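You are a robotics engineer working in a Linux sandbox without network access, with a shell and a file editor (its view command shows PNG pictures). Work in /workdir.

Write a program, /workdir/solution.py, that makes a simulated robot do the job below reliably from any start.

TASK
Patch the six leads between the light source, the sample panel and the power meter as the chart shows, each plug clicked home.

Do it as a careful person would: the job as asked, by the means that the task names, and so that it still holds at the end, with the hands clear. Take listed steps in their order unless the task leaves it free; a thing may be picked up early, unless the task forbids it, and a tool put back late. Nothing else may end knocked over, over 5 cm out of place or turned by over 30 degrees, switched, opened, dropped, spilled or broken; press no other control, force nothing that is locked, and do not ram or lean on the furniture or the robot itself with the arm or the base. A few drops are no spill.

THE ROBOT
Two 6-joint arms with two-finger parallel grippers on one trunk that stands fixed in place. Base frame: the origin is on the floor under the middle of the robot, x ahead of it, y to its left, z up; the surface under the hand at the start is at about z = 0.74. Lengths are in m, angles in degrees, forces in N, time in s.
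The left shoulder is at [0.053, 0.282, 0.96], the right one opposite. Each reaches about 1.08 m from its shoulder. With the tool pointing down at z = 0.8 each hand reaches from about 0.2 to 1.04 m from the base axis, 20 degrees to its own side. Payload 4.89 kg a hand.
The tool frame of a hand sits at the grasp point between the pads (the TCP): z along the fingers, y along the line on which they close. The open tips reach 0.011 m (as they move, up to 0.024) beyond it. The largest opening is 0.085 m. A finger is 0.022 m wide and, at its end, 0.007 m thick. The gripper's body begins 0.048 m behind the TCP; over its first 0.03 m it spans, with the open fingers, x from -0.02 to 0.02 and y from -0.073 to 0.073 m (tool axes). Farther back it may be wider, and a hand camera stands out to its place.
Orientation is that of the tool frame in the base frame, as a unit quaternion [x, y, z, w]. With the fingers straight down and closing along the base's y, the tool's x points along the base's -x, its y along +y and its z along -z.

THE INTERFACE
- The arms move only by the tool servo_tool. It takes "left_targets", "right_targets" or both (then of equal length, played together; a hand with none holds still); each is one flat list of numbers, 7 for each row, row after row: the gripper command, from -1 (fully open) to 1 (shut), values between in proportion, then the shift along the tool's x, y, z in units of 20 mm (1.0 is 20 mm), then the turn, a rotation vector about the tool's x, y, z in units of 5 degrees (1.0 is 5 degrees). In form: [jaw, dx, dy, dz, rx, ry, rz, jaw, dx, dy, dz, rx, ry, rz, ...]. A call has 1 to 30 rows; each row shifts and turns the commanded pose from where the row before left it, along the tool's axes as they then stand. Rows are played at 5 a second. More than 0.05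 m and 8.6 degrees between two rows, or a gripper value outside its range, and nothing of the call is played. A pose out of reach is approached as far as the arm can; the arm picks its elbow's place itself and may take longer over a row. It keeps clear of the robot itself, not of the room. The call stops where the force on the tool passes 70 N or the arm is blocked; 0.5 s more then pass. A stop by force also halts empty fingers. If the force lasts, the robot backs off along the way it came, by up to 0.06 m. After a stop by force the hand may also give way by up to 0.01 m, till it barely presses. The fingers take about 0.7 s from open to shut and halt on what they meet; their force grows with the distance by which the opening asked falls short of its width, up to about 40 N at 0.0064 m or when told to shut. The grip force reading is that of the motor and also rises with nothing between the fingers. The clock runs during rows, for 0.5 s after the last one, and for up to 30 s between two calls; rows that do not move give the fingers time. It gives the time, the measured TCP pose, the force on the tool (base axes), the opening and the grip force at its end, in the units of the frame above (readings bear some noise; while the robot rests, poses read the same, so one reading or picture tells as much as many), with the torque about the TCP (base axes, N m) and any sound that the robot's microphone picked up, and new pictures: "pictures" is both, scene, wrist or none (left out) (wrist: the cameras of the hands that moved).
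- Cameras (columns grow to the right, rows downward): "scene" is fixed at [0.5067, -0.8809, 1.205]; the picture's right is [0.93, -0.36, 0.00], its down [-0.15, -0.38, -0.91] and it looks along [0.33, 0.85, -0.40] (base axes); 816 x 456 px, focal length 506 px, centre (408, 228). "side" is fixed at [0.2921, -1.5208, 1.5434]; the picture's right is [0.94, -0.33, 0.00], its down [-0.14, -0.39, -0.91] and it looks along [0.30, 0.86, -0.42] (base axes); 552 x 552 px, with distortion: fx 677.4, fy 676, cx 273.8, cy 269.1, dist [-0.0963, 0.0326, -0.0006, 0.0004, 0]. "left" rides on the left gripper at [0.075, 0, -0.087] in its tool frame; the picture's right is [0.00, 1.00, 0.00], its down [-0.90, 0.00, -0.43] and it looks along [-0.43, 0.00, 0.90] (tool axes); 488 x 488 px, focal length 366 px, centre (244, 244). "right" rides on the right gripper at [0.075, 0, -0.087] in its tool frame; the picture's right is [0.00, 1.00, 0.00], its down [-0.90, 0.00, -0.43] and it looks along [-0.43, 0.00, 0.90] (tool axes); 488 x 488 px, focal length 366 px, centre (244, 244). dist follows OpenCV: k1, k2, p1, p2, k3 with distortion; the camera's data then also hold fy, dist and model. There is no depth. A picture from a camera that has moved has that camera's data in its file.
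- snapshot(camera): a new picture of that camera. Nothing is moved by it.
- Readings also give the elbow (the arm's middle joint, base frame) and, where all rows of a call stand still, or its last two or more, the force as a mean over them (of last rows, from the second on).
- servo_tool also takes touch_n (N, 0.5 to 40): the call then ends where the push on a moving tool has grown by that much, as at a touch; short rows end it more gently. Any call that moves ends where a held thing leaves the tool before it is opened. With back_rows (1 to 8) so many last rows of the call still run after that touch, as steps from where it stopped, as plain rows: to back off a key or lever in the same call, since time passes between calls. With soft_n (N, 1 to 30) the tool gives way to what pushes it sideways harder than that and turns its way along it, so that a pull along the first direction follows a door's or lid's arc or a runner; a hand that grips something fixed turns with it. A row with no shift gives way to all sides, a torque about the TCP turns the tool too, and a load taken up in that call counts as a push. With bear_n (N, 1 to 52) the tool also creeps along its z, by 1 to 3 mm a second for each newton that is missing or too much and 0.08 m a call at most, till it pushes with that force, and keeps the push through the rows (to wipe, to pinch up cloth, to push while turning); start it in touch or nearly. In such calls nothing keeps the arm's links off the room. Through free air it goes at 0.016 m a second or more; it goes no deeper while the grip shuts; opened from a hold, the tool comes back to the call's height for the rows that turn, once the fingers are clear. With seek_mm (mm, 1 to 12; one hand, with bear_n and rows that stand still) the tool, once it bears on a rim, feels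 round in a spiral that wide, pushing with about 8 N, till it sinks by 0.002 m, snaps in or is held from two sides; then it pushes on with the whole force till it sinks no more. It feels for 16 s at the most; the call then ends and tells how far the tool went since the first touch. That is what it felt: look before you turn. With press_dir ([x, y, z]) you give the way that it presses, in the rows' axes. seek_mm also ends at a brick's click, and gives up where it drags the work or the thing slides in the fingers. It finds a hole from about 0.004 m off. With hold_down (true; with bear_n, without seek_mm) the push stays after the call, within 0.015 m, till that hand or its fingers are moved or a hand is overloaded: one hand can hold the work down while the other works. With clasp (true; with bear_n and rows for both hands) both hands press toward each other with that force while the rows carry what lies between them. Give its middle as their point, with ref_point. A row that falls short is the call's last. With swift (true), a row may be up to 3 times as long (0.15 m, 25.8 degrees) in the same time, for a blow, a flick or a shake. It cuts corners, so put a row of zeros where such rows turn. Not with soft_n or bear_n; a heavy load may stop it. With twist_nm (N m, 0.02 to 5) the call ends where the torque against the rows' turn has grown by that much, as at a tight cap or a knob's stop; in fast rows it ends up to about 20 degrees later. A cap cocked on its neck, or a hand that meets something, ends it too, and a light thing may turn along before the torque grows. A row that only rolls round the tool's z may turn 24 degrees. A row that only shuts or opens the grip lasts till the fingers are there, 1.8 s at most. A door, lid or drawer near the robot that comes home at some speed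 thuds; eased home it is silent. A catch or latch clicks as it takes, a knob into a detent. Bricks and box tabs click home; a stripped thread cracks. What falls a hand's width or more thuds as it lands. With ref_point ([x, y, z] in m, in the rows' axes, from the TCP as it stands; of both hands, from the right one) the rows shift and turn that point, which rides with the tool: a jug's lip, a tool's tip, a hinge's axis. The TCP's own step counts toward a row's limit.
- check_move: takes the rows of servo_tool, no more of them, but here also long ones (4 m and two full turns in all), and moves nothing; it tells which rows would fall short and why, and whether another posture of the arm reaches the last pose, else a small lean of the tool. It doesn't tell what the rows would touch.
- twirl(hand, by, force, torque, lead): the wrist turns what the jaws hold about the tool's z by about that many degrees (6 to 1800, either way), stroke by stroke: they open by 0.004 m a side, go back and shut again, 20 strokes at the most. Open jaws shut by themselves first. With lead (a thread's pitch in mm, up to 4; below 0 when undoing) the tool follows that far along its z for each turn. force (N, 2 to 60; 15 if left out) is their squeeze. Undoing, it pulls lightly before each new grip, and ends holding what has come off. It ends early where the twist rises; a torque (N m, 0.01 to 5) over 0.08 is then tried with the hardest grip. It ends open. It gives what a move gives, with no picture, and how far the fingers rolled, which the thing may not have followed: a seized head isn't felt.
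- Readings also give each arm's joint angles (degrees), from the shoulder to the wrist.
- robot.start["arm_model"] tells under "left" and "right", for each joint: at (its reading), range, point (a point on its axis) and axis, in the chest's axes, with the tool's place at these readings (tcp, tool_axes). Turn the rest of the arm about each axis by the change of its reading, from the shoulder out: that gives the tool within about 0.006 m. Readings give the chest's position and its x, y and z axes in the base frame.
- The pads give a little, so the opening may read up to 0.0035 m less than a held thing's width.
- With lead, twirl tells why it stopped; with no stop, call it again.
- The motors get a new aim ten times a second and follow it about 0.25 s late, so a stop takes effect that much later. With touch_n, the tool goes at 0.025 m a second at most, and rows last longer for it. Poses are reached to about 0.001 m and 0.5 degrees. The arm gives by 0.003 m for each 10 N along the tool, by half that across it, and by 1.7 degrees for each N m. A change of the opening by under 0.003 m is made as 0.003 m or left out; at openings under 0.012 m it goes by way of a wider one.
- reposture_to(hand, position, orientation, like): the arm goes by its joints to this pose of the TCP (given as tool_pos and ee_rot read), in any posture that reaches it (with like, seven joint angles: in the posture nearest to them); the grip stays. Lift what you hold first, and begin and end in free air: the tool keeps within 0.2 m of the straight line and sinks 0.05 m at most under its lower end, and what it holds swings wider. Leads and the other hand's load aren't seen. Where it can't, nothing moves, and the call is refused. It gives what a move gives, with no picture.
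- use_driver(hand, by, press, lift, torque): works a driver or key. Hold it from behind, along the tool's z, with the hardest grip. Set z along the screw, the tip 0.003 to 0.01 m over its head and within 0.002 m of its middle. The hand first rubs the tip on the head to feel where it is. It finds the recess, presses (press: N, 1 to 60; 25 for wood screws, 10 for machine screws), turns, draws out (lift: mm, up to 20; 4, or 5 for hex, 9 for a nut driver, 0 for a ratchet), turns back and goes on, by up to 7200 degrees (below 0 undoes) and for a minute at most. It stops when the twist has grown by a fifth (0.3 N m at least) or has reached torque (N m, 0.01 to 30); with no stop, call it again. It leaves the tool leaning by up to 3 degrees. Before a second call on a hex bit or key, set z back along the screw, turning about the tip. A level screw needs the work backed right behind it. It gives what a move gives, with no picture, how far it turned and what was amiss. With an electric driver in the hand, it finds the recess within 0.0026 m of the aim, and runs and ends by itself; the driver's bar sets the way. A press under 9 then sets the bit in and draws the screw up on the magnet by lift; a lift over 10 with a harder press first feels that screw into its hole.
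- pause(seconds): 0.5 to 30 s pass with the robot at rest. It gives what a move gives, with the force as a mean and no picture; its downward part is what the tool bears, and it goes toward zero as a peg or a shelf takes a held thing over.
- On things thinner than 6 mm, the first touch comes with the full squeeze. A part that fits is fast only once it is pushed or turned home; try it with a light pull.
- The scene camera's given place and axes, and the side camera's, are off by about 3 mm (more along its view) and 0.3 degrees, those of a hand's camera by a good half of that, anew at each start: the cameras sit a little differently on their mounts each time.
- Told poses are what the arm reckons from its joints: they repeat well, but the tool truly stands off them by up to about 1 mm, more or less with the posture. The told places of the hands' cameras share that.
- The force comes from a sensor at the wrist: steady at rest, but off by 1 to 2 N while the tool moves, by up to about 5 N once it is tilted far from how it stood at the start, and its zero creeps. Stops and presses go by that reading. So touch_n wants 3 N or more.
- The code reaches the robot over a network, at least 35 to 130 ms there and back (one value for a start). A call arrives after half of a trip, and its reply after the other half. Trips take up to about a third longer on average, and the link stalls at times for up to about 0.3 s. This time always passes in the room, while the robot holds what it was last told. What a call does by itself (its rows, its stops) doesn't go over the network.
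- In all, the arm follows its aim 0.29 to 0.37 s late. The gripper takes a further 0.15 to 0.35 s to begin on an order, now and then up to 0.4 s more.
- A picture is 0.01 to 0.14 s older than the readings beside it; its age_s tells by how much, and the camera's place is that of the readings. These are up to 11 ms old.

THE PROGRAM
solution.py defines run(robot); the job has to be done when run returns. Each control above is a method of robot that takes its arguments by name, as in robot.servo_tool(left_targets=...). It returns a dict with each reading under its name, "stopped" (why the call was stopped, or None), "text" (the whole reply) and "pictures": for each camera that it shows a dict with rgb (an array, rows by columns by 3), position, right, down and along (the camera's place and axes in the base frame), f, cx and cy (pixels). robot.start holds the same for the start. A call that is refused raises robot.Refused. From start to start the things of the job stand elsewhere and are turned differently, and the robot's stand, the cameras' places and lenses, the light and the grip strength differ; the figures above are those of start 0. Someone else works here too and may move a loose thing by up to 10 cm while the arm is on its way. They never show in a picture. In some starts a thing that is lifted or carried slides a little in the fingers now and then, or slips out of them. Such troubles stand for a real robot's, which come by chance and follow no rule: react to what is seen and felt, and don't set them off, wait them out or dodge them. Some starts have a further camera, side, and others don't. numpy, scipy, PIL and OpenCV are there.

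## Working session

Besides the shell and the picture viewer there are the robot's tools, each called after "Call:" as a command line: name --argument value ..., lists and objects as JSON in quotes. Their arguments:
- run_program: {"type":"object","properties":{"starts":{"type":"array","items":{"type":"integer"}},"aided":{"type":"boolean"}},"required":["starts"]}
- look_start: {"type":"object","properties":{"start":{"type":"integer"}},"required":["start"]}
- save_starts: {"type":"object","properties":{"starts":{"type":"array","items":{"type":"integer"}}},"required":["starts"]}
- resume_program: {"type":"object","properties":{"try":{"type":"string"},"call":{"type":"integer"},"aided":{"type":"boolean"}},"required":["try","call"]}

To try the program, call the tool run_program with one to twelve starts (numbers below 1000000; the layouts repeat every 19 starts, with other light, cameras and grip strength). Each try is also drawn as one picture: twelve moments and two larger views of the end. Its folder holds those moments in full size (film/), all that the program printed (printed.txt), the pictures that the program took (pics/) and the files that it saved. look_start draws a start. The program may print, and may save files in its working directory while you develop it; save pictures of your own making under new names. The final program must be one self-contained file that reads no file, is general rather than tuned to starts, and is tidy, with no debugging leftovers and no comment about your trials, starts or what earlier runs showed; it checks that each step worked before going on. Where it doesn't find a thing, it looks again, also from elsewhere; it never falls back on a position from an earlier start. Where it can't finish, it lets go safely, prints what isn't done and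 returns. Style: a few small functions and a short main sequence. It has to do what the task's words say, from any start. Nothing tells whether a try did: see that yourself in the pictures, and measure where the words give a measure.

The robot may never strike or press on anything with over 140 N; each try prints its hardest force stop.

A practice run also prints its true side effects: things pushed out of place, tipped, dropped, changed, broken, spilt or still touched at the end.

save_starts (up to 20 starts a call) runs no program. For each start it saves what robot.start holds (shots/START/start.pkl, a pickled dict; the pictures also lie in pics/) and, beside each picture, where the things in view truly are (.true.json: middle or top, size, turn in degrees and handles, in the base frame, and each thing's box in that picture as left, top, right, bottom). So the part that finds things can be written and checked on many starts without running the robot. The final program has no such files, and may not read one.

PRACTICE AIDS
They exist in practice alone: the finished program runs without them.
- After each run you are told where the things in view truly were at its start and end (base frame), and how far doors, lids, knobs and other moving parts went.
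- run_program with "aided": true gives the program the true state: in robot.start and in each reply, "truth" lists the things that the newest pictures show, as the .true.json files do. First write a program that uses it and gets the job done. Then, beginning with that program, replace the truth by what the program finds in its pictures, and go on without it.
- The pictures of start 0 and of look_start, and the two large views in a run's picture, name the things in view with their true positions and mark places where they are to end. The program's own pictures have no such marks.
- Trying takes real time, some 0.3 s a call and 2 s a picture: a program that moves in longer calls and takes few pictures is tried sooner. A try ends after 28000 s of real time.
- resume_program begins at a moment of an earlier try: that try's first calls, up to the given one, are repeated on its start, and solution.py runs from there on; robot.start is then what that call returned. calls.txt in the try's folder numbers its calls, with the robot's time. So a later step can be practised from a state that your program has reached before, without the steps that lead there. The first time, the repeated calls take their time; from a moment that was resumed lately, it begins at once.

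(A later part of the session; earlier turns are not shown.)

```bash
cd /workdir; cat dev/p2_plugs.py
```

```text
@dataclass
class Plug:
    """A lying plug (or a stretch of its lead): its middle and the heading of its tip."""
    colour: str
    place: np.ndarray
    yaw: float
    score: float = 0.0

    def points(self, along, across):
        """A grid of points on the level of its axis, given in mm from its middle."""
        along, across = (grid.reshape(-1, 1) / 1000 for grid in np.meshgrid(along, across))
        return self.place + along * heading(self.yaw) + across * heading(self.yaw + 90.0)

    def moved(self, along):
        return replace(self, place=self.place + along * heading(self.yaw))

    def distance(self, other):
        return np.linalg.norm(self.place - other.place)


def pattern(*patches):
    """Points (along, across, above; mm) and weights for patches given by two spans, a height and a weight."""
    rows = []
    for along, across, height, weight in patches:
        patch = [(a, side * b, height) for a in np.arange(along[0], along[1] + 1, 2)
                 for b in np.linspace(*across, 3) for side in (-1, 1)]
        rows += [(*point, weight / len(patch)) for point in patch]
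    return np.array(rows)


COLOUR_PATTERN = pattern(((-10, 18), (0, 5), 5.5, 0.6), ((-8, 16), (0, 6), 0, 0.4), ((-8, 16), (8, 12), 0, -0.5),
                         ((20, 28), (0, 4), 5, -0.3), ((-18, -12), (0, 2), 4.5, -0.15), ((-40, -34), (0, 1), -1, 0.15))
DARK_PATTERN = pattern(((20, 30), (0, 5), 4.5, 0.4), ((-28, -12), (0, 2), 2, 0.4),
                       ((-28, -18), (6, 8), 0, -0.3), ((37, 41), (0, 3), 0, -0.2))


class BenchMap:
    """A part of the bench as if seen from straight above, in cells of 1 mm."""

    def __init__(self, view, low, high):
        self.view, self.corner = view, np.r_[low, BENCH + PLUG_HEIGHT / 2]
        x, y = np.meshgrid(*(np.arange(a, b, 0.001) for a, b in zip(low, high)), indexing="ij")
        pixels = view.pixels(np.dstack([x, y, np.full_like(x, self.corner[2])])).astype(np.float32)
        rgb = cv2.remap(view.rgb, pixels, None, cv2.INTER_LINEAR, borderValue=(0.8, 0.8, 0.8))
        self.colours = {name: cv2.GaussianBlur(layer, (0, 0), 1.0) for name, layer in colour_maps(rgb).items()}
        self.vivid = np.sum(list(self.colours.values()), axis=0)
        value = rgb.max(2)
        ground = cv2.morphologyEx(value, cv2.MORPH_CLOSE, np.ones((27, 27)))
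        self.dark = cv2.GaussianBlur(np.clip((0.7 - value / ground) / 0.25, 0, 1), (0, 0), 1.0) * (1 - self.vivid)

    def values(self, layer, points):
        """The layer where these points appear in it."""
        eye = self.view.eye
        flat = eye + (points - eye) * ((self.corner[2] - eye[2]) / (points[:, 2:] - eye[2]))
        return map_coordinates(layer, (flat - self.corner)[:, :2].T * 1000, order=1)

    def match(self, plug):
        """How well the map shows a plug at this pose."""
        axes = np.array([heading(plug.yaw), heading(plug.yaw + 90.0), UP]) / 1000
        return sum(self.values(layer, plug.place + marks[:, :3] @ axes) @ marks[:, 3]
                   for layer, marks in ((self.colours[plug.colour], COLOUR_PATTERN), (self.dark, DARK_PATTERN)))

    def fit(self, colour, cell):
        """The best pose for a plug whose housing lies at this cell."""
        def plug_at(pose):
            return Plug(colour, self.corner + np.r_[pose[:2], 0] / 1000, wrap(3 * pose[2])).moved(-0.004)

        def misfit(pose):
            return -self.match(plug_at(pose))

        rough = min((np.r_[cell, yaw / 3] for yaw in range(0, 360, 10)), key=misfit)
        best = min((minimize(misfit, pose, method="Nelder-Mead",
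                             options={"initial_simplex": pose + 3 * np.eye(4, 3), "xatol": 0.15, "fatol": 0.002})
                    for pose in (rough, rough + [0, 0, 60])), key=lambda result: result.fun)
        return replace(plug_at(best.x), score=-best.fun)

    def plugs(self, colour):
        """The plugs of one colour that are wholly in view, the clearest first."""
        solid, found = cv2.GaussianBlur(self.colours[colour], (0, 0), 6.0), []
        for _ in range(6):
            if solid.max() < 0.40:
                break
            cell = np.unravel_index(np.argmax(solid), solid.shape)
            plug = self.fit(colour, cell)
            cv2.circle(solid, (int(cell[1]), int(cell[0])), 13, 0.0, -1)
            ends = self.view.pixels(plug.points([-28, 28], [0])) - self.view.middle
            if plug.score > 0.85 and np.abs(ends).max() < self.view.middle[0]:
                found.append(plug)
        found.sort(key=lambda plug: -plug.score)
        return [plug for k, plug in enumerate(found) if all(plug.distance(better) > 0.013 for better in found[:k])]

    def strangers(self, plug, along, across, above=0.004):
        """The share that other leads cover of a patch on or beside the plug (a span and offsets in mm)."""
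        points = plug.points(np.arange(*along), across) + above * UP
        return np.mean(self.values(self.vivid, points) - self.values(self.colours[plug.colour], points))

    def crossed(self, plug):
        """Whether another cable lies over the plug's housing, or over its boot and close along its side."""
        beside = max(self.strangers(plug, (-11, 12), side * np.array([7, 8.5, 10]), 0.002) for side in (-1, 1))
        return (self.strangers(plug, (-9, 18), [-4, -2, 0, 2, 4], PLUG_HEIGHT / 2) > 0.04
                or beside > 0.45 and self.strangers(plug, (-40, -11), [-2, 0, 2]) > 0.03)

    def cable(self, plug):
        """Stretches of the plug's cable, with their distance ahead of its middle."""
        here = plug.moved(-0.031)
        for step in range(1, 30):
            ways = [replace(here, yaw=here.yaw + turn).moved(-0.005) for turn in (0, -8, 8, -16, 16, -27, 27, -40, 40)]
            seen = [self.values(self.colours[plug.colour], way.points([-9, -6, -3, 0, 3], [0])).mean() for way in ways]
            if max(seen) < 0.15:
                return
            here = ways[int(np.argmax(seen - 0.015 * np.arange(len(ways))))]
            if step % 3 == 0:
                yield -0.031 - 0.005 * step, here

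    def grasps(self, plug):
        """The ways to take hold of a plug: by its housing to carry it, else by its boot, nose or cable to slide it."""
        found = [Grasp(plug, 0.0, plug.yaw, STRADDLE, LEAN, 15, cost=2.5 * self.crossed(plug))]
        ends = [(-0.024, plug.moved(-0.024), 0.014, 33, 0.5), (0.031, plug.moved(0.031), STRADDLE, 18, 0.6)]
        for along, part, gap, most_roll, cost in ends + [(along, part, STRADDLE, 9, 3 - along) for along, part in self.cable(plug)]:
            clutter = 2 * self.strangers(part, (-11, 12), [-3, 0, 3]) + self.strangers(part, (-11, 12), [-13, -10, -7, 7, 10, 13])
            found.append(Grasp(part, along, wrap(2 * part.yaw) / 2, gap, 0.0, most_roll, cost=cost + clutter))
        return found


@dataclass
class Grasp:
    """The fingers astride a part of a lying lead that is this far (along) ahead of its plug's middle."""
    part: Plug
    along: float
    yaw: float
    gap: float
    lean: float
    most_roll: int = 0
    roll: float = 0.0
    cost: float = 0.0

    def pose(self, height):
        """The tool's pose with the fingers' lowest corner this high over the bench."""
        axes, down = frame(self.yaw, self.lean, self.roll), frame(self.yaw, 0.0, self.roll)[:, 2]
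        corner = np.abs(axes[2, :2]) @ [FINGER_HALF, self.gap / 2 + FINGER_THICK]
        tips = self.part.place + down / down[2] * (BENCH + height + corner - self.part.place[2])
        return tips - FINGERTIP * axes[:, 2], (self.yaw, self.lean, self.roll)

    def carried(self, plug, spot):
        """The same grasp once the plug has been taken to another spot."""
        turn = Rotation.from_euler("z", wrap(spot.yaw - plug.yaw), degrees=True)
        return replace(self, part=replace(self.part, place=spot.place + turn.apply(self.part.place - plug.place)),
                       yaw=self.yaw + wrap(spot.yaw - plug.yaw))


def by_housing(plug, most_roll=0):
    return Grasp(plug, 0.0, plug.yaw, STRADDLE, LEAN, most_roll)


@dataclass
class Hold:
    """How a plug sits in the fingers: its middle in tool axes, and the lean of the tool that makes it level."""
    middle: np.ndarray
    lean: float

    def point(self, along, across=0.0, above=0.0):
        return self.middle + np.array([along, across, above]) @ frame(0.0, self.lean)

    def pose(self, tip, yaw):
        """The tool's pose that puts the plug's tip there, level and pointing along yaw."""
        return tip - frame(yaw, self.lean) @ self.point(PLUG_TIP), (yaw, self.lean)

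    def fit_to_insert(self):
        ahead = (frame(0.0, self.lean) @ (self.middle - [0.0, 0.0, FINGERTIP]))[0]
        return -0.004 < ahead < 0.012 and 4.0 < self.lean < 28.0


def measure_hold(hand, view, colour, expected):
    """The hold as the picture shows it; None if the plug is gone or another cable hangs on its nose."""
    def pixel(hold, *mark):
        return view.pixels(hand.position + hand.axes @ hold.point(*mark))

    def hold_at(change):
        return Hold(expected.point(0.0015 * change[0], 0.0, 0.001 * change[1]), expected.lean + 4.0 * change[2])

    column = int(round(pixel(expected, 0.0)[0]))
    strip = view.rgb[:, column - 2:column + 3].mean(1, keepdims=True)
    coloured, light = colour_maps(strip)[colour][:, 0] > 0.5, (2 * strip.max(2) - strip.min(2))[:, 0]
    runs = np.flatnonzero(np.diff(np.r_[0, coloured | (light > 0.75), 0])).reshape(-1, 2)
    housings = [run for run in runs if 235 < run[0] < 340 and 35 < run[1] - run[0] < 95 and coloured[slice(*run)].mean() > 0.25]
    if not housings:
        LOGV("no hold", runs.tolist())  #DEV
        return None
    rows = [row - 5 + falling_edge(sign * light[row - 5:row + 5]) for row, sign in zip(housings[0], (-1, 1))]
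    edges = [(-0.0105, 0.0, 0.0051), (0.018, 0.0, 0.0052)]
    fit = least_squares(lambda change: np.r_[np.subtract([pixel(hold_at(change), *edge)[1] for edge in edges], rows), change],
                        np.zeros(3))
    hold, maps = hold_at(fit.x), colour_maps(view.rgb)
    nose = np.array([pixel(hold, along, across, 0.004) for along in np.arange(0.02, 0.028, 0.001) for across in (-0.003, 0.0, 0.003)])
    foreign = map_coordinates(sum(maps.values()) - maps[colour], nose.T[::-1], order=1).mean()
    LOGV("hold", colour, np.round(rows, 1), fit.x * [1.5, 1, 4], fit.fun[:2], f"foreign {foreign:.3f}")  #DEV
    return hold if foreign < 0.12 else None
```

```bash
cd /workdir; cat dev/p3_job.py; cat dev/devlog.py
```

```text
# ---------------------------------------------------------------- the station

@dataclass
class Port:
    name: str
    places: dict  # as each hand sees it
    yaw: float = 0.0
    colour: str = ""
    filled: bool = False
    clicked: bool = False

    @property
    def place(self):
        return np.mean(list(self.places.values()), axis=0)

    def ahead(self, hand, distance):
        """The point this far in front of the socket."""
        seen = self.places.get(hand.name, self.place)
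        return np.r_[seen[:2], BENCH + PORT_HEIGHT] - distance * heading(self.yaw)


def group_sockets(seen):
    """The twelve ports from left to right, from each hand's sightings; None unless they make up the three boxes."""
    sideways = np.sort([place[1] for places in seen.values() for place in places])[::-1]
    groups = np.split(sideways, np.flatnonzero(np.diff(sideways) < -PORT_PITCH / 2) + 1)
    if len(groups) != len(PORT_NAMES):
        return None
    ports = []
    for name, group in zip(PORT_NAMES, groups):
        near = {hand: [place for place in places if group[-1] <= place[1] <= group[0]] for hand, places in seen.items()}
        ports.append(Port(name, {hand: np.median(places, axis=0) for hand, places in near.items() if places}))
    for box in (ports[:3], ports[3:9], ports[9:]):
        row = box[0].place - box[-1].place
        if abs(np.linalg.norm(row) - PORT_PITCH * (len(box) - 1)) > 0.01:
            return None
        for port in box:
            port.yaw = np.degrees(np.arctan2(-row[0], row[1]))
    return ports


def find_ports(hands):
    """Look along the fronts of the boxes with both hands, from other distances too if need be."""
    seen = {hand.name: [] for hand in hands}
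    for forward in (0.76, 0.81, 0.70):
        for hand, other in (hands, hands[::-1]):
            other.park()
            hand.set_gap(WIDE)
            views = [hand.look((np.array([forward, hand.side * y - 0.08, 0.93]), (0.0, 35.0))) for y in (0.34, 0.19, 0.04)]
            calibrate(hand, views)
            seen[hand.name] += [place for view in views for place in find_sockets(view)]
        ports = group_sockets(seen)
        if ports:
            LOGV(*(f"{port.name} {port.yaw:.1f} {port.places}\n" for port in ports))  #DEV
            return ports
    raise Stuck("the twelve sockets were not found")


def assign_colours(hand, ports):
    middle = np.mean([port.place for port in ports], axis=0)
    for back, aside, lean in ((0.13, 0.03, 65), (0.17, -0.06, 62), (0.17, 0.12, 62), (0.09, 0.0, 68), (0.22, 0.03, 70)):
        colours = read_chart(hand.look((np.array([middle[0] - back, middle[1] + aside, 1.0]), (0.0, lean))))
        if colours:
            for port, colour in zip(ports, colours):
                port.colour = colour
            return
    raise Stuck("the chart could not be read")


class Station:
    """The ports, what was last seen of the loose plugs in front of them, and what has been tried."""

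    def __init__(self, ports):
        self.ports = ports
        self.face = min(port.place[0] for port in ports)
        self.middle = np.mean([port.place[1] for port in ports])
        self.plugs, self.maps, self.tried, self.last = [], [], [], None

    def open_ports(self, colour=None):
        return [port for port in self.ports if not port.filled and colour in (None, port.colour)]

    def others(self, plug):
        return [other for other in self.plugs if other.colour != plug.colour or other.distance(plug) > 0.015]

    def tries(self, colour):
        return sum(grasp.part.colour == colour for grasp in self.tried)

    def map_around(self, view, place, size):
        return BenchMap(view, place[:2] - size, np.minimum(place[:2] + size, [self.face + 0.006, np.inf]))

    def loose_plugs(self, bench, colour):
        """The map's plugs of this colour, without those that sit in a port."""
        seated = [bench.view.meet(bench.view.pixels(port.place - 0.02 * heading(port.yaw)), bench.corner, UP)
                  for port in self.ports if port.filled and port.colour == colour]
        return [plug for plug in bench.plugs(colour) if all(np.linalg.norm(plug.place - spot) > 0.015 for spot in seated)]

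    def survey(self, hand):
        """Find the loose plugs from above; look from further places as long as some are missing."""
        self.plugs, self.maps = [], []
        hand.set_gap(WIDE)
        for back, aside, roll in ((0.19, 0.0, 0), (0.19, 0.0, -22), (0.19, 0.0, 22), (0.28, 0.1 * hand.side, 0)):
            spot = np.array([self.face - back, self.middle + aside, 1.11])
            while not hand.reaches(spot, (0.0, 0.0, roll)):
                spot[1] += 0.02 * hand.side
            view = hand.look((spot, (0.0, 0.0, roll + np.degrees(np.arctan2(self.middle + aside - spot[1], 0.45)))))
            self.maps.append(self.map_around(view, np.array([self.face, self.middle]), np.array([0.36, 0.55])))
            for colour in HUES:
                known = [plug for plug in self.plugs if plug.colour == colour]
                wanted = len(self.open_ports(colour)) - len(known)
                if wanted:
                    self.plugs += [plug for plug in self.loose_plugs(self.maps[-1], colour)
                                   if all(plug.distance(other) > 0.015 for other in known)][:wanted]
            if len(self.plugs) == len(self.open_ports()):
                break
        LOGV("survey", *(f"{p.colour[0]}({p.place[0]:.3f},{p.place[1]:.3f},{p.yaw:.0f},{p.score:.1f})" for p in self.plugs))  #DEV

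    def has_room(self, grasp, loose=()):
        """Whether the gripper fits there beside the boxes, the seated plugs and these loose ones."""
        position, angles = grasp.pose(0.0)
        points = position + (GRIPPER + np.sign(GRIPPER) * [0.0, (grasp.gap - STRADDLE) / 2, 0.0]) @ frame(*angles).T
        hit = (points[:, 0] > self.face - 0.003) & (points[:, 2] < BENCH + BOX_HEIGHT)
        for port in self.ports:
            offset = points - port.place
            hit |= port.filled & (offset[:, 0] > -0.055) & (np.abs(offset[:, 1]) < 0.012) & (offset[:, 2] < 0.009)
        for plug in loose:
            offset = points - plug.moved(0.004).place
            hit |= ((np.abs(offset @ heading(plug.yaw)) < 0.027) & (np.abs(offset @ heading(plug.yaw + 90.0)) < 0.007)
                    & (offset[:, 2] < PLUG_HEIGHT / 2))
        return not hit.any()

    def fitted(self, hand, grasp, loose):
        """The grasp, rolled just enough away from the boxes; None if it has no room or is out of reach."""
        for roll in range(0, grasp.most_roll + 1, 3):
            rolled = replace(grasp, roll=-roll * np.sign(grasp.yaw))
            if self.has_room(rolled, loose):
                return rolled if all(hand.reaches(*rolled.pose(height), 0.005) for height in (0.0, HOVER)) else None
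        return None

    def best_grasp(self, hand, plug, grasps):
        """The most promising of these grasps that the hand can make; what failed in the same place counts against one."""
        def failures(grasp):
            return sum(old.along == grasp.along and old.part.distance(grasp.part) < 0.008 for old in self.tried)

        ranked = sorted((replace(grasp, cost=grasp.cost + 0.8 * failures(grasp)) for grasp in grasps), key=lambda grasp: grasp.cost)
        return next(filter(None, (self.fitted(hand, grasp, self.others(plug)) for grasp in ranked)), None)

    def best_spot(self, plug, spots, usable):
        """The clearest and nearest of these places for the plug, among those that are usable."""
        def cost(spot):
            patch = spot.points(np.arange(-35, 40, 3), np.arange(-18, 19, 3))
            patch = patch[np.linalg.norm(patch - plug.moved(0.004).place, axis=1) > 0.02]
            return (2 * max(bench.values(bench.vivid, patch).mean() for bench in self.maps) + spot.distance(plug)
                    + abs(wrap(spot.yaw - plug.yaw)) / 1000 + 0.3 * sum(spot.distance(other) < 0.05 for other in others))

        others = self.others(plug)
        on_bench = [spot for spot in spots if 0.06 < self.face - spot.place[0] < BENCH_DEPTH - 0.055]
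        return next((spot for spot in sorted(on_bench, key=cost) if self.has_room(by_housing(spot), others) and usable(spot)), None)

    def free_spot(self, plug, hands, yaws):
        """A clear place for a held plug where all these hands can take it."""
        spots = [replace(plug, place=np.array([self.face - back, self.middle + aside, plug.place[2]]), yaw=yaw)
                 for back in np.arange(0.08, 0.215, 0.015) for aside in np.arange(-0.34, 0.35, 0.02) for yaw in yaws]
        spot = self.best_spot(plug, spots, lambda spot: all(hand.reaches(*by_housing(spot).pose(HOVER), 0.015) for hand in hands))
        return spot or replace(plug, place=np.r_[self.face - 0.15, plug.place[1:]])


# ---------------------------------------------------------------- handling loose plugs

def close_look(hand, station, plug, grasp):
    """The plug as seen from just above it (None if it is no longer there), and the map around it."""
    over = replace(grasp, part=plug)
    hand.set_gap(STRADDLE)
    bench = station.map_around(hand.look(over.pose(HOVER + 0.05), over.pose(HOVER)), plug.place, 0.08)
    same = [seen for seen in station.loose_plugs(bench, plug.colour)
            if seen.distance(plug) < 0.02 and abs(wrap(seen.yaw - plug.yaw)) < 20]
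    LOGV("close", *(f"({p.place[0]:.4f},{p.place[1]:.4f},{p.yaw:.1f},{p.score:.2f},{bench.crossed(p)})" for p in same))  #DEV
    return (same[0] if same else None), bench


def take(hand, grasp, level):
    """Feel for the bench astride the part and shut the fingers this high over it; false if they land on something."""
    slope = abs(np.sin(np.radians(grasp.roll)))
    hand.set_gap(grasp.gap)
    hand.move(grasp.pose(HOVER), grasp.pose(0.02))
    hand.move(grasp.pose(-0.003), touch_n=4)
    landed = hand.position[2] - grasp.pose(0.0)[0][2]
    LOGV("touch", round(landed * 1000, 1))  #DEV
    if landed < 0.006:
        hand.move(grasp.pose(max(level - slope * (grasp.gap / 2 + FINGER_THICK), landed + 0.0005) - 0.003 * slope))
        DEVPIC(hand)  #DEV
        hand.grip(0.0)
        LOGV("gap", round(hand.gap * 1000, 1))  #DEV
    return landed < 0.006


def let_go(hand, gap=STRADDLE + 0.002):
    hand.grip(gap)
    hand.shift(-0.07 * frame(hand.angles[0], 0.0, hand.angles[2])[:, 2])


def lifted(hand, station):
    """The first pose of a carry: above the seated plugs and away from the boxes."""
    return np.array([min(hand.position[0], station.face - 0.07), hand.position[1], BENCH + 0.09]), hand.angles


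def lay_down(hand, station, hold, spot):
    tip = spot.moved(PLUG_TIP).place
    path = [hold.pose(tip + height * UP, spot.yaw) for height in (0.06, 0.014)]
    hand.move(lifted(hand, station), *path, step=CARRY_STEP)
    hand.move(hold.pose(tip - 0.003 * UP, spot.yaw), touch_n=3)
    let_go(hand)
    station.last = spot


def put_back(hand, station):
    """Set down whatever the fingers hold, clear of the boxes."""
    if hand.jaw > 0.99 and hand.gap > 0.002:
        hand.shift([min(0.0, station.face - 0.115 - hand.position[0]), 0.0, 0.0], touch_n=15)
        hand.shift(UP * (BENCH + FINGERTIP - hand.position[2]), touch_n=3)
    let_go(hand)


def slide(hand, hands, station, plug, grasp, crossed):
    """Slide a plug along the bench to a place nearby where it can be picked up, out from under a cable if need be."""
    def usable(spot):
        end, outward = grasp.carried(plug, spot), np.sign(grasp.along) * heading(grasp.part.yaw)
        return (any(other.reaches(*by_housing(spot).pose(HOVER), 0.015) for other in hands)
                and hand.reaches(*end.pose(HOVER)) and station.has_room(end)
                and end.part.place[0] > station.face - BENCH_DEPTH + 0.015
                and (not crossed and grasp.along > -0.03 or (end.part.place - grasp.part.place) @ outward > 0.04))

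    spots = [replace(plug, place=plug.place + by * heading(way), yaw=yaw) for by in (0.02, 0.032, 0.045, 0.06, 0.08, 0.11)
             for way in range(0, 360, 20) for yaw in {plug.yaw, np.clip(plug.yaw, -95.0, 95.0)}]
    spot = station.best_spot(plug, spots, usable)
    LOGV("slide", spot and f"({spot.place[0]:.3f},{spot.place[1]:.3f},{spot.yaw:.0f})")  #DEV
    if spot:
        hand.move(grasp.pose(HOVER + 0.03))
        if take(hand, grasp, 0.003 if grasp.along > -0.03 else 0.0):
            height = hand.position[2] - grasp.pose(0.0)[0][2] + 0.002
            hand.move(grasp.pose(height), grasp.carried(plug, spot).pose(height), step=0.006, touch_n=12)
            station.last = spot
        let_go(hand, grasp.gap + 0.002)


def roll_flat(hand, station, plug):
    """Take a plug that lies on its side by its upper edge, and tip it over in a clear place."""
    hand.grip(STRADDLE)
    hand.shift(0.004 * UP)
    hand.grip(0.0)
    station.last = spot = station.free_spot(plug, [hand], [0.0])
    spot.place[0] = min(spot.place[0], station.face - 0.11)
    angles = (0.0, LEAN, 48.0 * (-1) ** station.tries(plug.colour))
    foot = spot.place - frame(*angles) @ [0.0, 0.0, FINGERTIP]
    hand.move(lifted(hand, station), (foot + 0.07 * UP, angles[:2]), (foot + 0.03 * UP, angles), step=CARRY_STEP)
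    hand.move((foot, angles), touch_n=3)
    hand.shift(0.002 * UP)
    hand.grip(PLUG_HEIGHT + 0.005)
    hand.move((hand.position - 0.02 * hand.axes[:, 2], angles), (hand.position + 0.09 * UP, angles[:2]), step=0.01)


# ---------------------------------------------------------------- plugging in

def press_home(hand, port):
    """Push a plug that sticks in its socket the rest of the way, with the fingers behind its housing."""
    behind = port.ahead(hand, 0.056) - 0.003 * UP - frame(port.yaw, LEAN) @ [0.0, 0.0, FINGERTIP]
    hand.set_gap(STRADDLE)
    hand.move((behind + 0.07 * UP, (port.yaw, LEAN)), (behind + 0.02 * UP, (port.yaw, LEAN)))
    hand.move((behind, (port.yaw, LEAN)), touch_n=6)
    hand.grip(0.009)
    hand.shift(0.032 * heading(port.yaw), step=0.002, touch_n=45)
    hand.shift(-(0.003 if hand.reply["stopped"] else 0.018) * heading(port.yaw))
    let_go(hand)


def push_in(hand, hold, port, seek):
    """Feed the held plug into the socket and push, harder each time, till it latches; how deep its tip is then."""
    def tip():
        return hand.position + hand.axes @ hold.point(PLUG_TIP)

    def depth():
        return (tip() - port.ahead(hand, 0.0)) @ forward

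    forward = heading(port.yaw)
    hand.move(*(hold.pose(port.ahead(hand, distance), port.yaw) for distance in (0.013, -0.007)), step=0.003, touch_n=12)
    LOGV("fed", round(depth() * 1000, 1))  #DEV
    if -0.004 < depth() < 0.003:
        hand.play([[0.0] * 6] * 3, bear_n=10, seek_mm=seek, press_dir=(forward @ hand.axes).tolist())
        LOGV("sought", round(depth() * 1000, 1))  #DEV
    for goal in (0.017, 0.0215, 0.026):
        if depth() < 0.002 or "snap" in hand.heard:
            break
        hand.move(hold.pose(tip() + (goal - depth()) * forward, port.yaw), step=0.003, touch_n=50)
        LOGV("pushed", port.name, hand.heard, round(depth() * 1000, 1))  #DEV
        if not hand.reply["stopped"]:
            hand.shift((depth() - goal) * forward)
    return depth()


def insert(hand, station, hold, port):
    """Carry the held plug to its port and click it home; lay it down again if it won't go in."""
    waiting = port.ahead(hand, 0.03) + 0.02 * UP
    path = [lifted(hand, station), hold.pose(waiting - 0.025 * heading(port.yaw), port.yaw)]
    for seek in (4, 7):
        seen = measure_hold(hand, hand.look(*path, hold.pose(waiting, port.yaw), step=CARRY_STEP), port.colour, hold)
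        if not seen or not seen.fit_to_insert():
            break
        hold, hand.heard = seen, ""
        port.filled = push_in(hand, hold, port, seek) > 0.007 or "snap" in hand.heard
        if port.filled:
            let_go(hand)
            if "snap" not in hand.heard:
                LOGV("press home")  #DEV
                press_home(hand, port)
            port.clicked = "snap" in hand.heard
            return
        path = [(hand.position - 0.025 * heading(port.yaw), hand.angles)]
    lying = Plug(port.colour, np.r_[hand.position[:2], BENCH + PLUG_HEIGHT / 2], port.yaw)
    lay_down(hand, station, hold, station.free_spot(lying, [hand], [0.0]))


def inspect(hands, station):
    """Look at the seated plugs: press home one that stands out, and count a port as open if its plug is gone."""
    for box in (station.ports[:3], station.ports[3:6], station.ports[6:9], station.ports[9:]):
        hand, other = sorted(hands, key=lambda hand: -hand.side * (box[1].place[1] + 0.07))
        other.park()
        hand.set_gap(WIDE)
        view = hand.look((box[1].ahead(hand, 0.07) + 0.12 * UP, (0.0, 25.0)))
        maps = colour_maps(view.rgb)
        for port in box:
            top = Plug(port.colour, port.ahead(hand, 0.0) + UP * PLUG_HEIGHT / 2, port.yaw)
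            front, body = (map_coordinates(maps[port.colour], view.pixels(top.points(np.arange(*span), [-3, 0, 3])).T[::-1], order=1).mean()
                           for span in ((-7, -3), (-27, -11)))
            LOGV("inspect", port.name, round(front, 2), round(body, 2))  #DEV
            if body < 0.3:
                port.filled = port.clicked = False
            elif front < 0.3 or not port.clicked:
                hand.heard = ""
                press_home(hand, port)
                port.filled, port.clicked = True, port.clicked or "snap" in hand.heard


# ---------------------------------------------------------------- the job

def serves(hand, port):
    return hand.reaches(port.place + [-0.02, 0.0, 0.03], (port.yaw, LEAN))


def choose(station, hands):
    """The next plug, its port, the hand and the grasp, or None.

    First comes a plug that was just moved, then those at the bench's edge and beside the boxes, then lead by lead.
    """
    def direct(plug, port, hands):
        return any(hand.reaches(*by_housing(plug).pose(HOVER)) and serves(hand, port) for hand in hands)

    options = []
    for plug in station.plugs:
        others, ports, clearance = station.others(plug), station.open_ports(plug.colour), station.face - plug.place[0]
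        grasps = max(station.maps, key=lambda bench: bench.match(plug)).grasps(plug)
        slipping = station.face - plug.moved(-0.09).place[0] > BENCH_DEPTH
        urgency = (clearance < 0.09) * (0.7 - 5 * clearance) + 0.9 * slipping - clearance
        if station.last and station.last.colour == plug.colour:
            urgency += 0.15 + 0.9 * (station.last.distance(plug) < 0.03)
        for hand in hands:
            grasp = station.tries(plug.colour) < MOST_TRIES and station.best_grasp(hand, plug, grasps)
            for port in ports if grasp else ():
                buried = sum(other.place[0] > station.face - 0.1 and abs(other.place[1] - port.place[1]) < 0.04 for other in others)
                relays = (not serves(hand, port)) + sum(not direct(mate, rest, hands) for mate in others if mate.colour == plug.colour
                                                        for rest in ports if rest is not port)
                cost = (0.1 * grasp.cost + 0.25 * buried + 0.08 * relays + 0.05 * abs(plug.place[1] - port.place[1])
                        + 0.1 * max(station.tries(plug.colour) - 6, 0) - 0.02 * hand.side * plug.place[1] - urgency)
                options.append((cost, plug, port, hand, grasp))
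    return min(options, key=lambda option: option[0])[1:] if options else None


def work_on(station, hands, plug, port, hand, grasp):
    """One step toward patching a port: free the plug, turn it flat, hand it on or plug it in."""
    LOGV("JOB", plug.colour, port.name, hand.name, round(grasp.along, 3), grasp.roll)  #DEV
    hands[hand is hands[0]].park()
    planned, bench, station.last = grasp, None, None
    if grasp.along > -0.03:
        plug, bench = close_look(hand, station, plug, grasp)
        grasp = plug and station.best_grasp(hand, plug, bench.grasps(plug))
    station.tried.append(grasp or planned)
    if not grasp:
        return
    LOGV("grasp", round(grasp.along, 3), grasp.roll)  #DEV
    if grasp.along:
        slide(hand, hands, station, plug, grasp, bench and bench.crossed(plug))
    elif not take(hand, grasp, 0.0035) or not PLUG_HEIGHT - 0.001 < hand.gap < PLUG_WIDTH + 0.003:
        let_go(hand)
    elif hand.gap < PLUG_WIDTH - 0.001:
        LOGV("roll")  #DEV
        roll_flat(hand, station, plug)
    else:
        hold = Hold((plug.place - hand.position) @ hand.axes * [1, 0, 1], hand.angles[1])
        square = hand.gap < PLUG_WIDTH + 0.00067
        if bench.strangers(plug, (19, 32), [-3, 0, 3]) > 0.08:
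            LOGV("back out")  #DEV
            hand.shift(0.002 * UP - 0.025 * heading(plug.yaw), step=0.007, touch_n=10)
        if square and serves(hand, port):
            insert(hand, station, hold, port)
            station.last = station.last or replace(plug, place=port.place)
        else:
            LOGV("relay")  #DEV
            takers = [hand] if serves(hand, port) else hands
            lay_down(hand, station, hold, station.free_spot(plug, takers, [plug.yaw, plug.yaw / 2, 0.0]))


def patch_all(station, hands):
    """Patch the open ports for as long as a plug can be found and reached."""
    hand = hands[1]
    while station.open_ports():
        station.survey(hand)
        job = choose(station, hands)
        if not job:
            return
        hand = job[2]
        try:
            work_on(station, hands, *job)
        except Interrupted as trouble:
            LOGV("interrupted", trouble)  #DEV
            put_back(hand, station)


def run(robot):
    hands, ports = [Hand(robot, "left"), Hand(robot, "right")], []
    try:
        ports = find_ports(hands)
        assign_colours(hands[1], ports)
        station = Station(ports)
        for _ in range(3):
            patch_all(station, hands)
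            inspect(hands, station)
            if not station.open_ports():
                break
    except (Stuck, Interrupted, robot.Refused) as trouble:
        print("Stopped:", trouble)
    for hand in hands:
        hand.park()
    missing = [port.name for port in ports if not port.clicked] if ports else PORT_NAMES
    print("Not patched: " + ", ".join(missing) if missing else "All six leads are patched.")


np.set_printoptions(precision=4, suppress=True, linewidth=200)
_LOGFILE = open('log.txt', 'w')
def LOGV(*a):
    print(*a, file=_LOGFILE, flush=True)
def LOG(hand, n, options):
    r = hand.reply
    extra = [l for l in r['text'].split('\n') if not l.startswith(('left', 'right', 'chest', 't:'))]
    LOG.calls += 1
    LOGV(f"  #{LOG.calls} t={r['t']} {hand.name[0]} n={n} p={hand.position} a={hand.angles.round(1)} f={hand.force} g={hand.gap*1000:.1f}",
          {k: v for k, v in options.items() if k != 'press_dir'} or '', 'PIC' if r.get('pictures') else '',
          ' | '.join(e.replace('the force on the tool changed by as much as was asked; the commanded pose now lies on the row\'s line, as far along as the tool got','TOUCH')[:260] for e in extra), r.get('heard') or '')
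LOG.calls = 0

def DEVPIC(hand):
    hand.play([[0.0] * 6], picture=True); LOGV("astride")
```

```bash
cd /workdir; grep -n "def push_in" -A28 dev/v2/p3_job.py; grep -n "def insert" -A25 dev/v2/p3_job.py; cat dev/js.sh dev/lg.sh dev/build.sh; ls runs | tail -20; nproc
```

```text
310:def push_in(hand, hold, port, seek):
311-    """Feed the held plug into the socket and push it till it latches; how deep its tip is then."""
312-    def depth():
313-        return (hand.position + hand.axes @ hold.point(PLUG_TIP) - port.ahead(hand, 0.0)) @ forward
314-
315-    forward = heading(port.yaw)
316-    hand.move(*(hold.pose(port.ahead(hand, distance), port.yaw) for distance in (0.012, 0.004)), step=0.012)
317-    hand.move(hold.pose(port.ahead(hand, -0.007), port.yaw), step=0.003, touch_n=12)
318-    LOGV("fed", round(depth() * 1000, 1))  #DEV
319-    if depth() < 0.003:
320-        hand.play([[0.0] * 6] * 3, bear_n=10, seek_mm=seek, press_dir=(forward @ hand.axes).tolist())
321-        LOGV("sought", round(depth() * 1000, 1))  #DEV
322-        if depth() < 0.002:
323-            return depth()
324-    tip = hand.position + hand.axes @ hold.point(PLUG_TIP)
325-    hand.move(hold.pose(tip + (0.0165 - depth()) * forward, port.yaw), step=0.003, touch_n=36)
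326-    LOGV("pushed", port.name, hand.heard, round(depth() * 1000, 1))  #DEV
327-    hand.shift(min(0.0, 0.012 - depth()) * forward)
328-    return depth()
329-
330-
331-def insert(hand, station, hold, port):
332-    """Carry the held plug to its port and click it home; lay it down again if it won't go in."""
333-    waiting = port.ahead(hand, 0.03) + 0.02 * UP
334-    path = [hold.pose(waiting - 0.025 * heading(port.yaw), port.yaw)]
335-    for seek in (4, 7):
336-        seen = measure_hold(hand, hand.look(*path, hold.pose(waiting, port.yaw), step=CARRY_STEP), port.colour, hold)
337-        if not seen or not seen.fit_to_insert():
338-            break
331:def insert(hand, station, hold, port):
332-    """Carry the held plug to its port and click it home; lay it down again if it won't go in."""
333-    waiting = port.ahead(hand, 0.03) + 0.02 * UP
334-    path = [hold.pose(waiting - 0.025 * heading(port.yaw), port.yaw)]
335-    for seek in (4, 7):
336-        seen = measure_hold(hand, hand.look(*path, hold.pose(waiting, port.yaw), step=CARRY_STEP), port.colour, hold)
337-        if not seen or not seen.fit_to_insert():
338-            break
339-        hold, hand.heard = seen, ""
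340-        entered = push_in(hand, hold, port, seek) > 0.005
341-        if entered or "snap" in hand.heard:
342-            let_go(hand)
343-            if "snap" not in hand.heard:
344-                LOGV("press home")  #DEV
345-                press_home(hand, port)
346-            port.patched = "snap" in hand.heard
347-            return
348-        path = [(hand.position - 0.025 * heading(port.yaw), hand.angles)]
349-    lying = Plug(port.colour, np.r_[hand.position[:2], BENCH + PLUG_HEIGHT / 2], port.yaw)
350-    lay_down(hand, station, hold, station.free_spot(lying, [hand], [0.0]))
351-
352-
353-# ---------------------------------------------------------------- the job
354-
355-def serves(hand, port):
356-    return hand.reaches(port.place + [-0.02, 0.0, 0.03], (port.yaw, LEAN))
#!/bin/sh
# job summary
awk '/^  #/{n=$1; next} /^survey/{print "S" NF-1; next} /^astride/{next} /^hold/{print "hold" ($NF>0.05?"!"$NF:""); next} /^JOB/{print $0 " " n; next} {print}' runs/$1/log.txt | tail -n +16 | cut -c1-${2:-150} | paste -sd" " | sed "s,JOB,\nJOB,g; s,False,,g; s,grasp 0.0 -*0.0 ,,g; s, 0.0 -*0.0 #, #,g"
# usage: lg.sh rundir from to
awk -v a=$2 -v b=$3 '/^  #/{n=substr($1,2)+0} n>=a&&n<=b' runs/$1/log.txt | sed -e 's/stopped in row \([0-9]*\) ([a-z]* hand)/STOP\1/' -e 's/  */ /g' | sed "s,stops so far: [0-9]*\, the hardest at [0-9]* N,," | cut -c1-${4:-230}
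cd /workdir && cat dev/p1_core.py dev/p2_plugs.py dev/p3_job.py dev/devlog.py > solution.py && python3 -c "compile(open('solution.py').read(),'s','exec')"
009_start1
009_start13
009_start17
009_start3
009_start4
009_start6
009_start7
009_start9
010_start0
010_start1
010_start3
010_start4
011_start1
011_start3
011_start6
011_start7
012_start12
012_start17
012_start3
012_start6
2
```

View /workdir/start0/pics/000_scene.png

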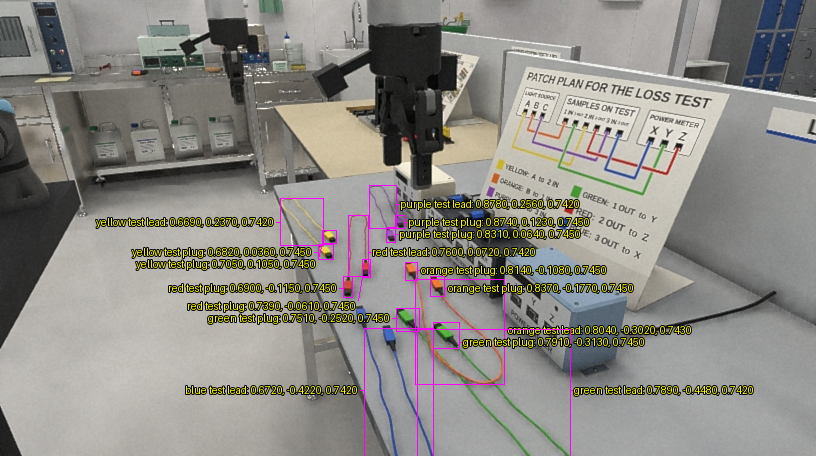

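```bash
cd /workdir; grep -h -B6 -A3 "^fed" runs/012_start6/log.txt | cut -c1-260; echo; grep -h -B6 -A3 "^fed" runs/011_start1/log.txt | cut -c1-260 | head -40
```

```text
astride
  #27 t=59.8 r n=1 p=[ 0.7758 -0.1059  0.7683] a=[-115.2   10.2    0. ] f=[0.  0.2 0.2] g=14.4    
gap 14.4
  #28 t=64.3 r n=19 p=[ 0.8385 -0.5065  0.828 ] a=[-0.7 10.4 -0.1] f=[-0.1  0.6  0.1] g=14.4  PIC  
hold red [287.3 342.5] [0.6418 0.2839 0.5229] [-0.0958 -0.0428] foreign 0.000
  #29 t=68.3 r n=16 p=[ 0.8688 -0.5064  0.8073] a=[-0.2 10.3  0. ] f=[-1.4  0.6  1.3] g=14.4 {'touch_n': 12}  stopped in row 16 (right hand): TOUCH 
fed 0.7
  #30 t=72.5 r n=3 p=[ 0.877  -0.5069  0.8102] a=[-0.6  7.7 -0.6] f=[-1.   0.1 -0.3] g=14.4 {'bear_n': 10, 'seek_mm': 4}  the right tool went since the first touch: [0.0075, 0.0, 0.0024] | stopped in row 3 (right hand): it sank and bears again, or is held from
sought 7.8
  #31 t=74.1 r n=9 p=[ 0.8558 -0.5123  0.9078] a=[-0.7  7.2 -0.6] f=[ 0.3 -0.5  0.2] g=0.0   stopped in row 3 (right hand): the held thing left the tool; the commanded pose is now the measured one 

  #87 t=183.3 l n=4 p=[ 0.7764 -0.0732  0.83  ] a=[65.3  9.7 -0.1] f=[-0.3  0.1 -0.5] g=14.5  PIC stops so far: 1, the hardest at 70 N 
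hold orange [282.3 340.5] [ 0.2067  0.1021 -0.2061] [-0.0107 -0.0377] foreign 0.000
  #88 t=186.6 l n=12 p=[0.7902 0.2114 0.8283] a=[-0.1  9.5 -0.1] f=[-0.3  0.   0. ] g=14.5  PIC stops so far: 1, the hardest at 70 N 
hold orange [282.6 340.6] [0.5754 0.251  0.2587] [-0.0719 -0.0498] foreign 0.000
  #89 t=188.3 l n=4 p=[0.8142 0.2116 0.8077] a=[-0.1  9.9 -0.1] f=[-0.7  0.  -0.3] g=14.5   stops so far: 1, the hardest at 70 N 
  #90 t=189.8 l n=4 p=[0.8248 0.2114 0.809 ] a=[-0.1  9.8 -0.1] f=[-3.6 -0.3  1.3] g=14.5 {'touch_n': 12}  stops so far: 1, the hardest at 70 N 
fed 6.3
  #91 t=191.4 l n=4 p=[0.832  0.211  0.8092] a=[-0.1  9.3  0.4] f=[-13.1   0.9   4.4] g=14.5 {'touch_n': 36}  heard: snap | stops so far: 1, the hardest at 70 N snap
pushed B snap 13.3
  #92 t=192.3 l n=1 p=[0.832  0.2111 0.8091] a=[-0.1  9.5  0.4] f=[-7.3 -0.6  3.7] g=14.5   stops so far: 1, the hardest at 70 N 
--
  #102 t=213.1 r n=4 p=[ 0.777  -0.1393  0.8304] a=[48.8 10.2  0.2] f=[ 0.1  0.  -0.6] g=14.5  PIC stops so far: 1, the hardest at 70 N 
hold orange [286.8 341.4] [-0.0854 -0.0838  1.2783] [-0.0547  0.0926] foreign 0.000
  #103 t=215.7 r n=9 p=[0.789  0.059  0.8277] a=[ 0.6 11.4 -0.2] f=[-0.8  0.7 -0.2] g=14.5  PIC stops so far: 1, the hardest at 70 N 
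hold orange [286.8 341.3] [-1.2352 -0.6028 -0.1457] [0.144  0.1418] foreign 0.002
  #104 t=217.3 r n=4 p=[0.8162 0.0592 0.8085] a=[ 0.  11.5  0.2] f=[-1.5  0.   0.1] g=14.5   stops so far: 1, the hardest at 70 N 
  #105 t=218.9 r n=4 p=[0.8256 0.0598 0.8088] a=[ 0.1 11.1 -0.1] f=[-6.  -0.2  0.1] g=14.5 {'touch_n': 12}  stops so far: 1, the hardest at 70 N 
fed 5.2
  #106 t=220.5 r n=4 p=[0.8332 0.0603 0.8089] a=[-0.  10.4 -0.2] f=[-17.8  -3.    3.4] g=14.5 {'touch_n': 36}  heard: snap | stops so far: 1, the hardest at 70 N snap
pushed 1 IN snap 12.5
  #107 t=221.4 r n=1 p=[0.8346 0.0604 0.8088] a=[ 0.1 10.7 -0.2] f=[-14.1  -2.2   2.9] g=14.5   stops so far: 1, the hardest at 70 N 
--
  #116 t=238.6 r n=4 p=[0.7232 0.0994 0.8303] a=[-81.6  10.1  -0.5] f=[0.3 0.  0.5] g=14.5  PIC stops so far: 1, the hardest at 70 N 
hold red [289.7 346.1] [-0.5175 -0.2172 -0.8136] [0.0978 0.0087] foreign 0.000
  #117 t=242.1 r n=13 p=[ 0.7912 -0.0722  0.8282] a=[ 0.3  9.4 -0. ] f=[-1.2  0.   0.6] g=14.5  PIC stops so far: 1, the hardest at 70 N 
hold red [291.6 346.2] [0.9729 0.4096 1.2838] [-0.1697 -0.0324] foreign 0.000
  #118 t=243.7 r n=4 p=[ 0.8155 -0.0718  0.8079] a=[ 0.2 10.7 -0.1] f=[-0.4  0.1 -0.3] g=14.5   stops so far: 1, the hardest at 70 N 
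  #119 t=245.3 r n=4 p=[ 0.821  -0.0723  0.8084] a=[ 0.1 10.8  0.1] f=[-0.2  0.3  0.7] g=14.5 {'touch_n': 12}  stops so far: 1, the hardest at 70 N | stopped in row 4 (right hand): TOUCH 
fed 1.4
  #120 t=252.4 r n=3 p=[ 0.8285 -0.0722  0.8094] a=[0.4 8.  0.1] f=[-1.1  0.6  1.1] g=14.5 {'bear_n': 10, 'seek_mm': 4}  the right tool went since the first touch: [0.0046, -0.0002, 0.001] | stops so far: 1, the hardest at 70 N | stopped in row 3 (right hand):
sought 7.8
  #121 t=253.7 r n=3 p=[ 0.8317 -0.0718  0.8087] a=[ 0.2  9.6 -0.1] f=[-16.4  -2.1   4.5] g=14.5 {'touch_n': 36}  heard: snap | stops so far: 1, the hardest at 70 N snap
--
  #131 t=272.0 r n=4 p=[0.6999 0.0422 0.8299] a=[-81.5  10.3  -0.2] f=[-0.3 -0.1  0. ] g=14.5  PIC stops so far: 1, the hardest at 70 N 
hold red [289.8 345.8] [-0.4445 -0.1783 -0.9742] [ 0.099  -0.0106] foreign 0.000
  #132 t=275.8 r n=15 p=[ 0.7885 -0.3562  0.8276] a=[-0.4  9.6  0.3] f=[-1.3  0.4 -0.2] g=14.5  PIC stops so far: 1, the hardest at 70 N 
hold red [284.5 345.5] [-0.8905 -0.2407 -4.1138] [ 0.3224 -0.1849] foreign 0.000
  #133 t=277.5 r n=4 p=[ 0.8187 -0.3562  0.8083] a=[ 0.1  5.2 -0.3] f=[-0.1 -0.2  1.3] g=14.5   stops so far: 1, the hardest at 70 N 
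  #134 t=279.0 r n=4 p=[ 0.8235 -0.3563  0.8098] a=[0.  5.3 0.1] f=[0.2 0.2 1.9] g=14.5 {'touch_n': 12}  stops so far: 1, the hardest at 70 N | stopped in row 4 (right hand): TOUCH 
fed 0.5
```

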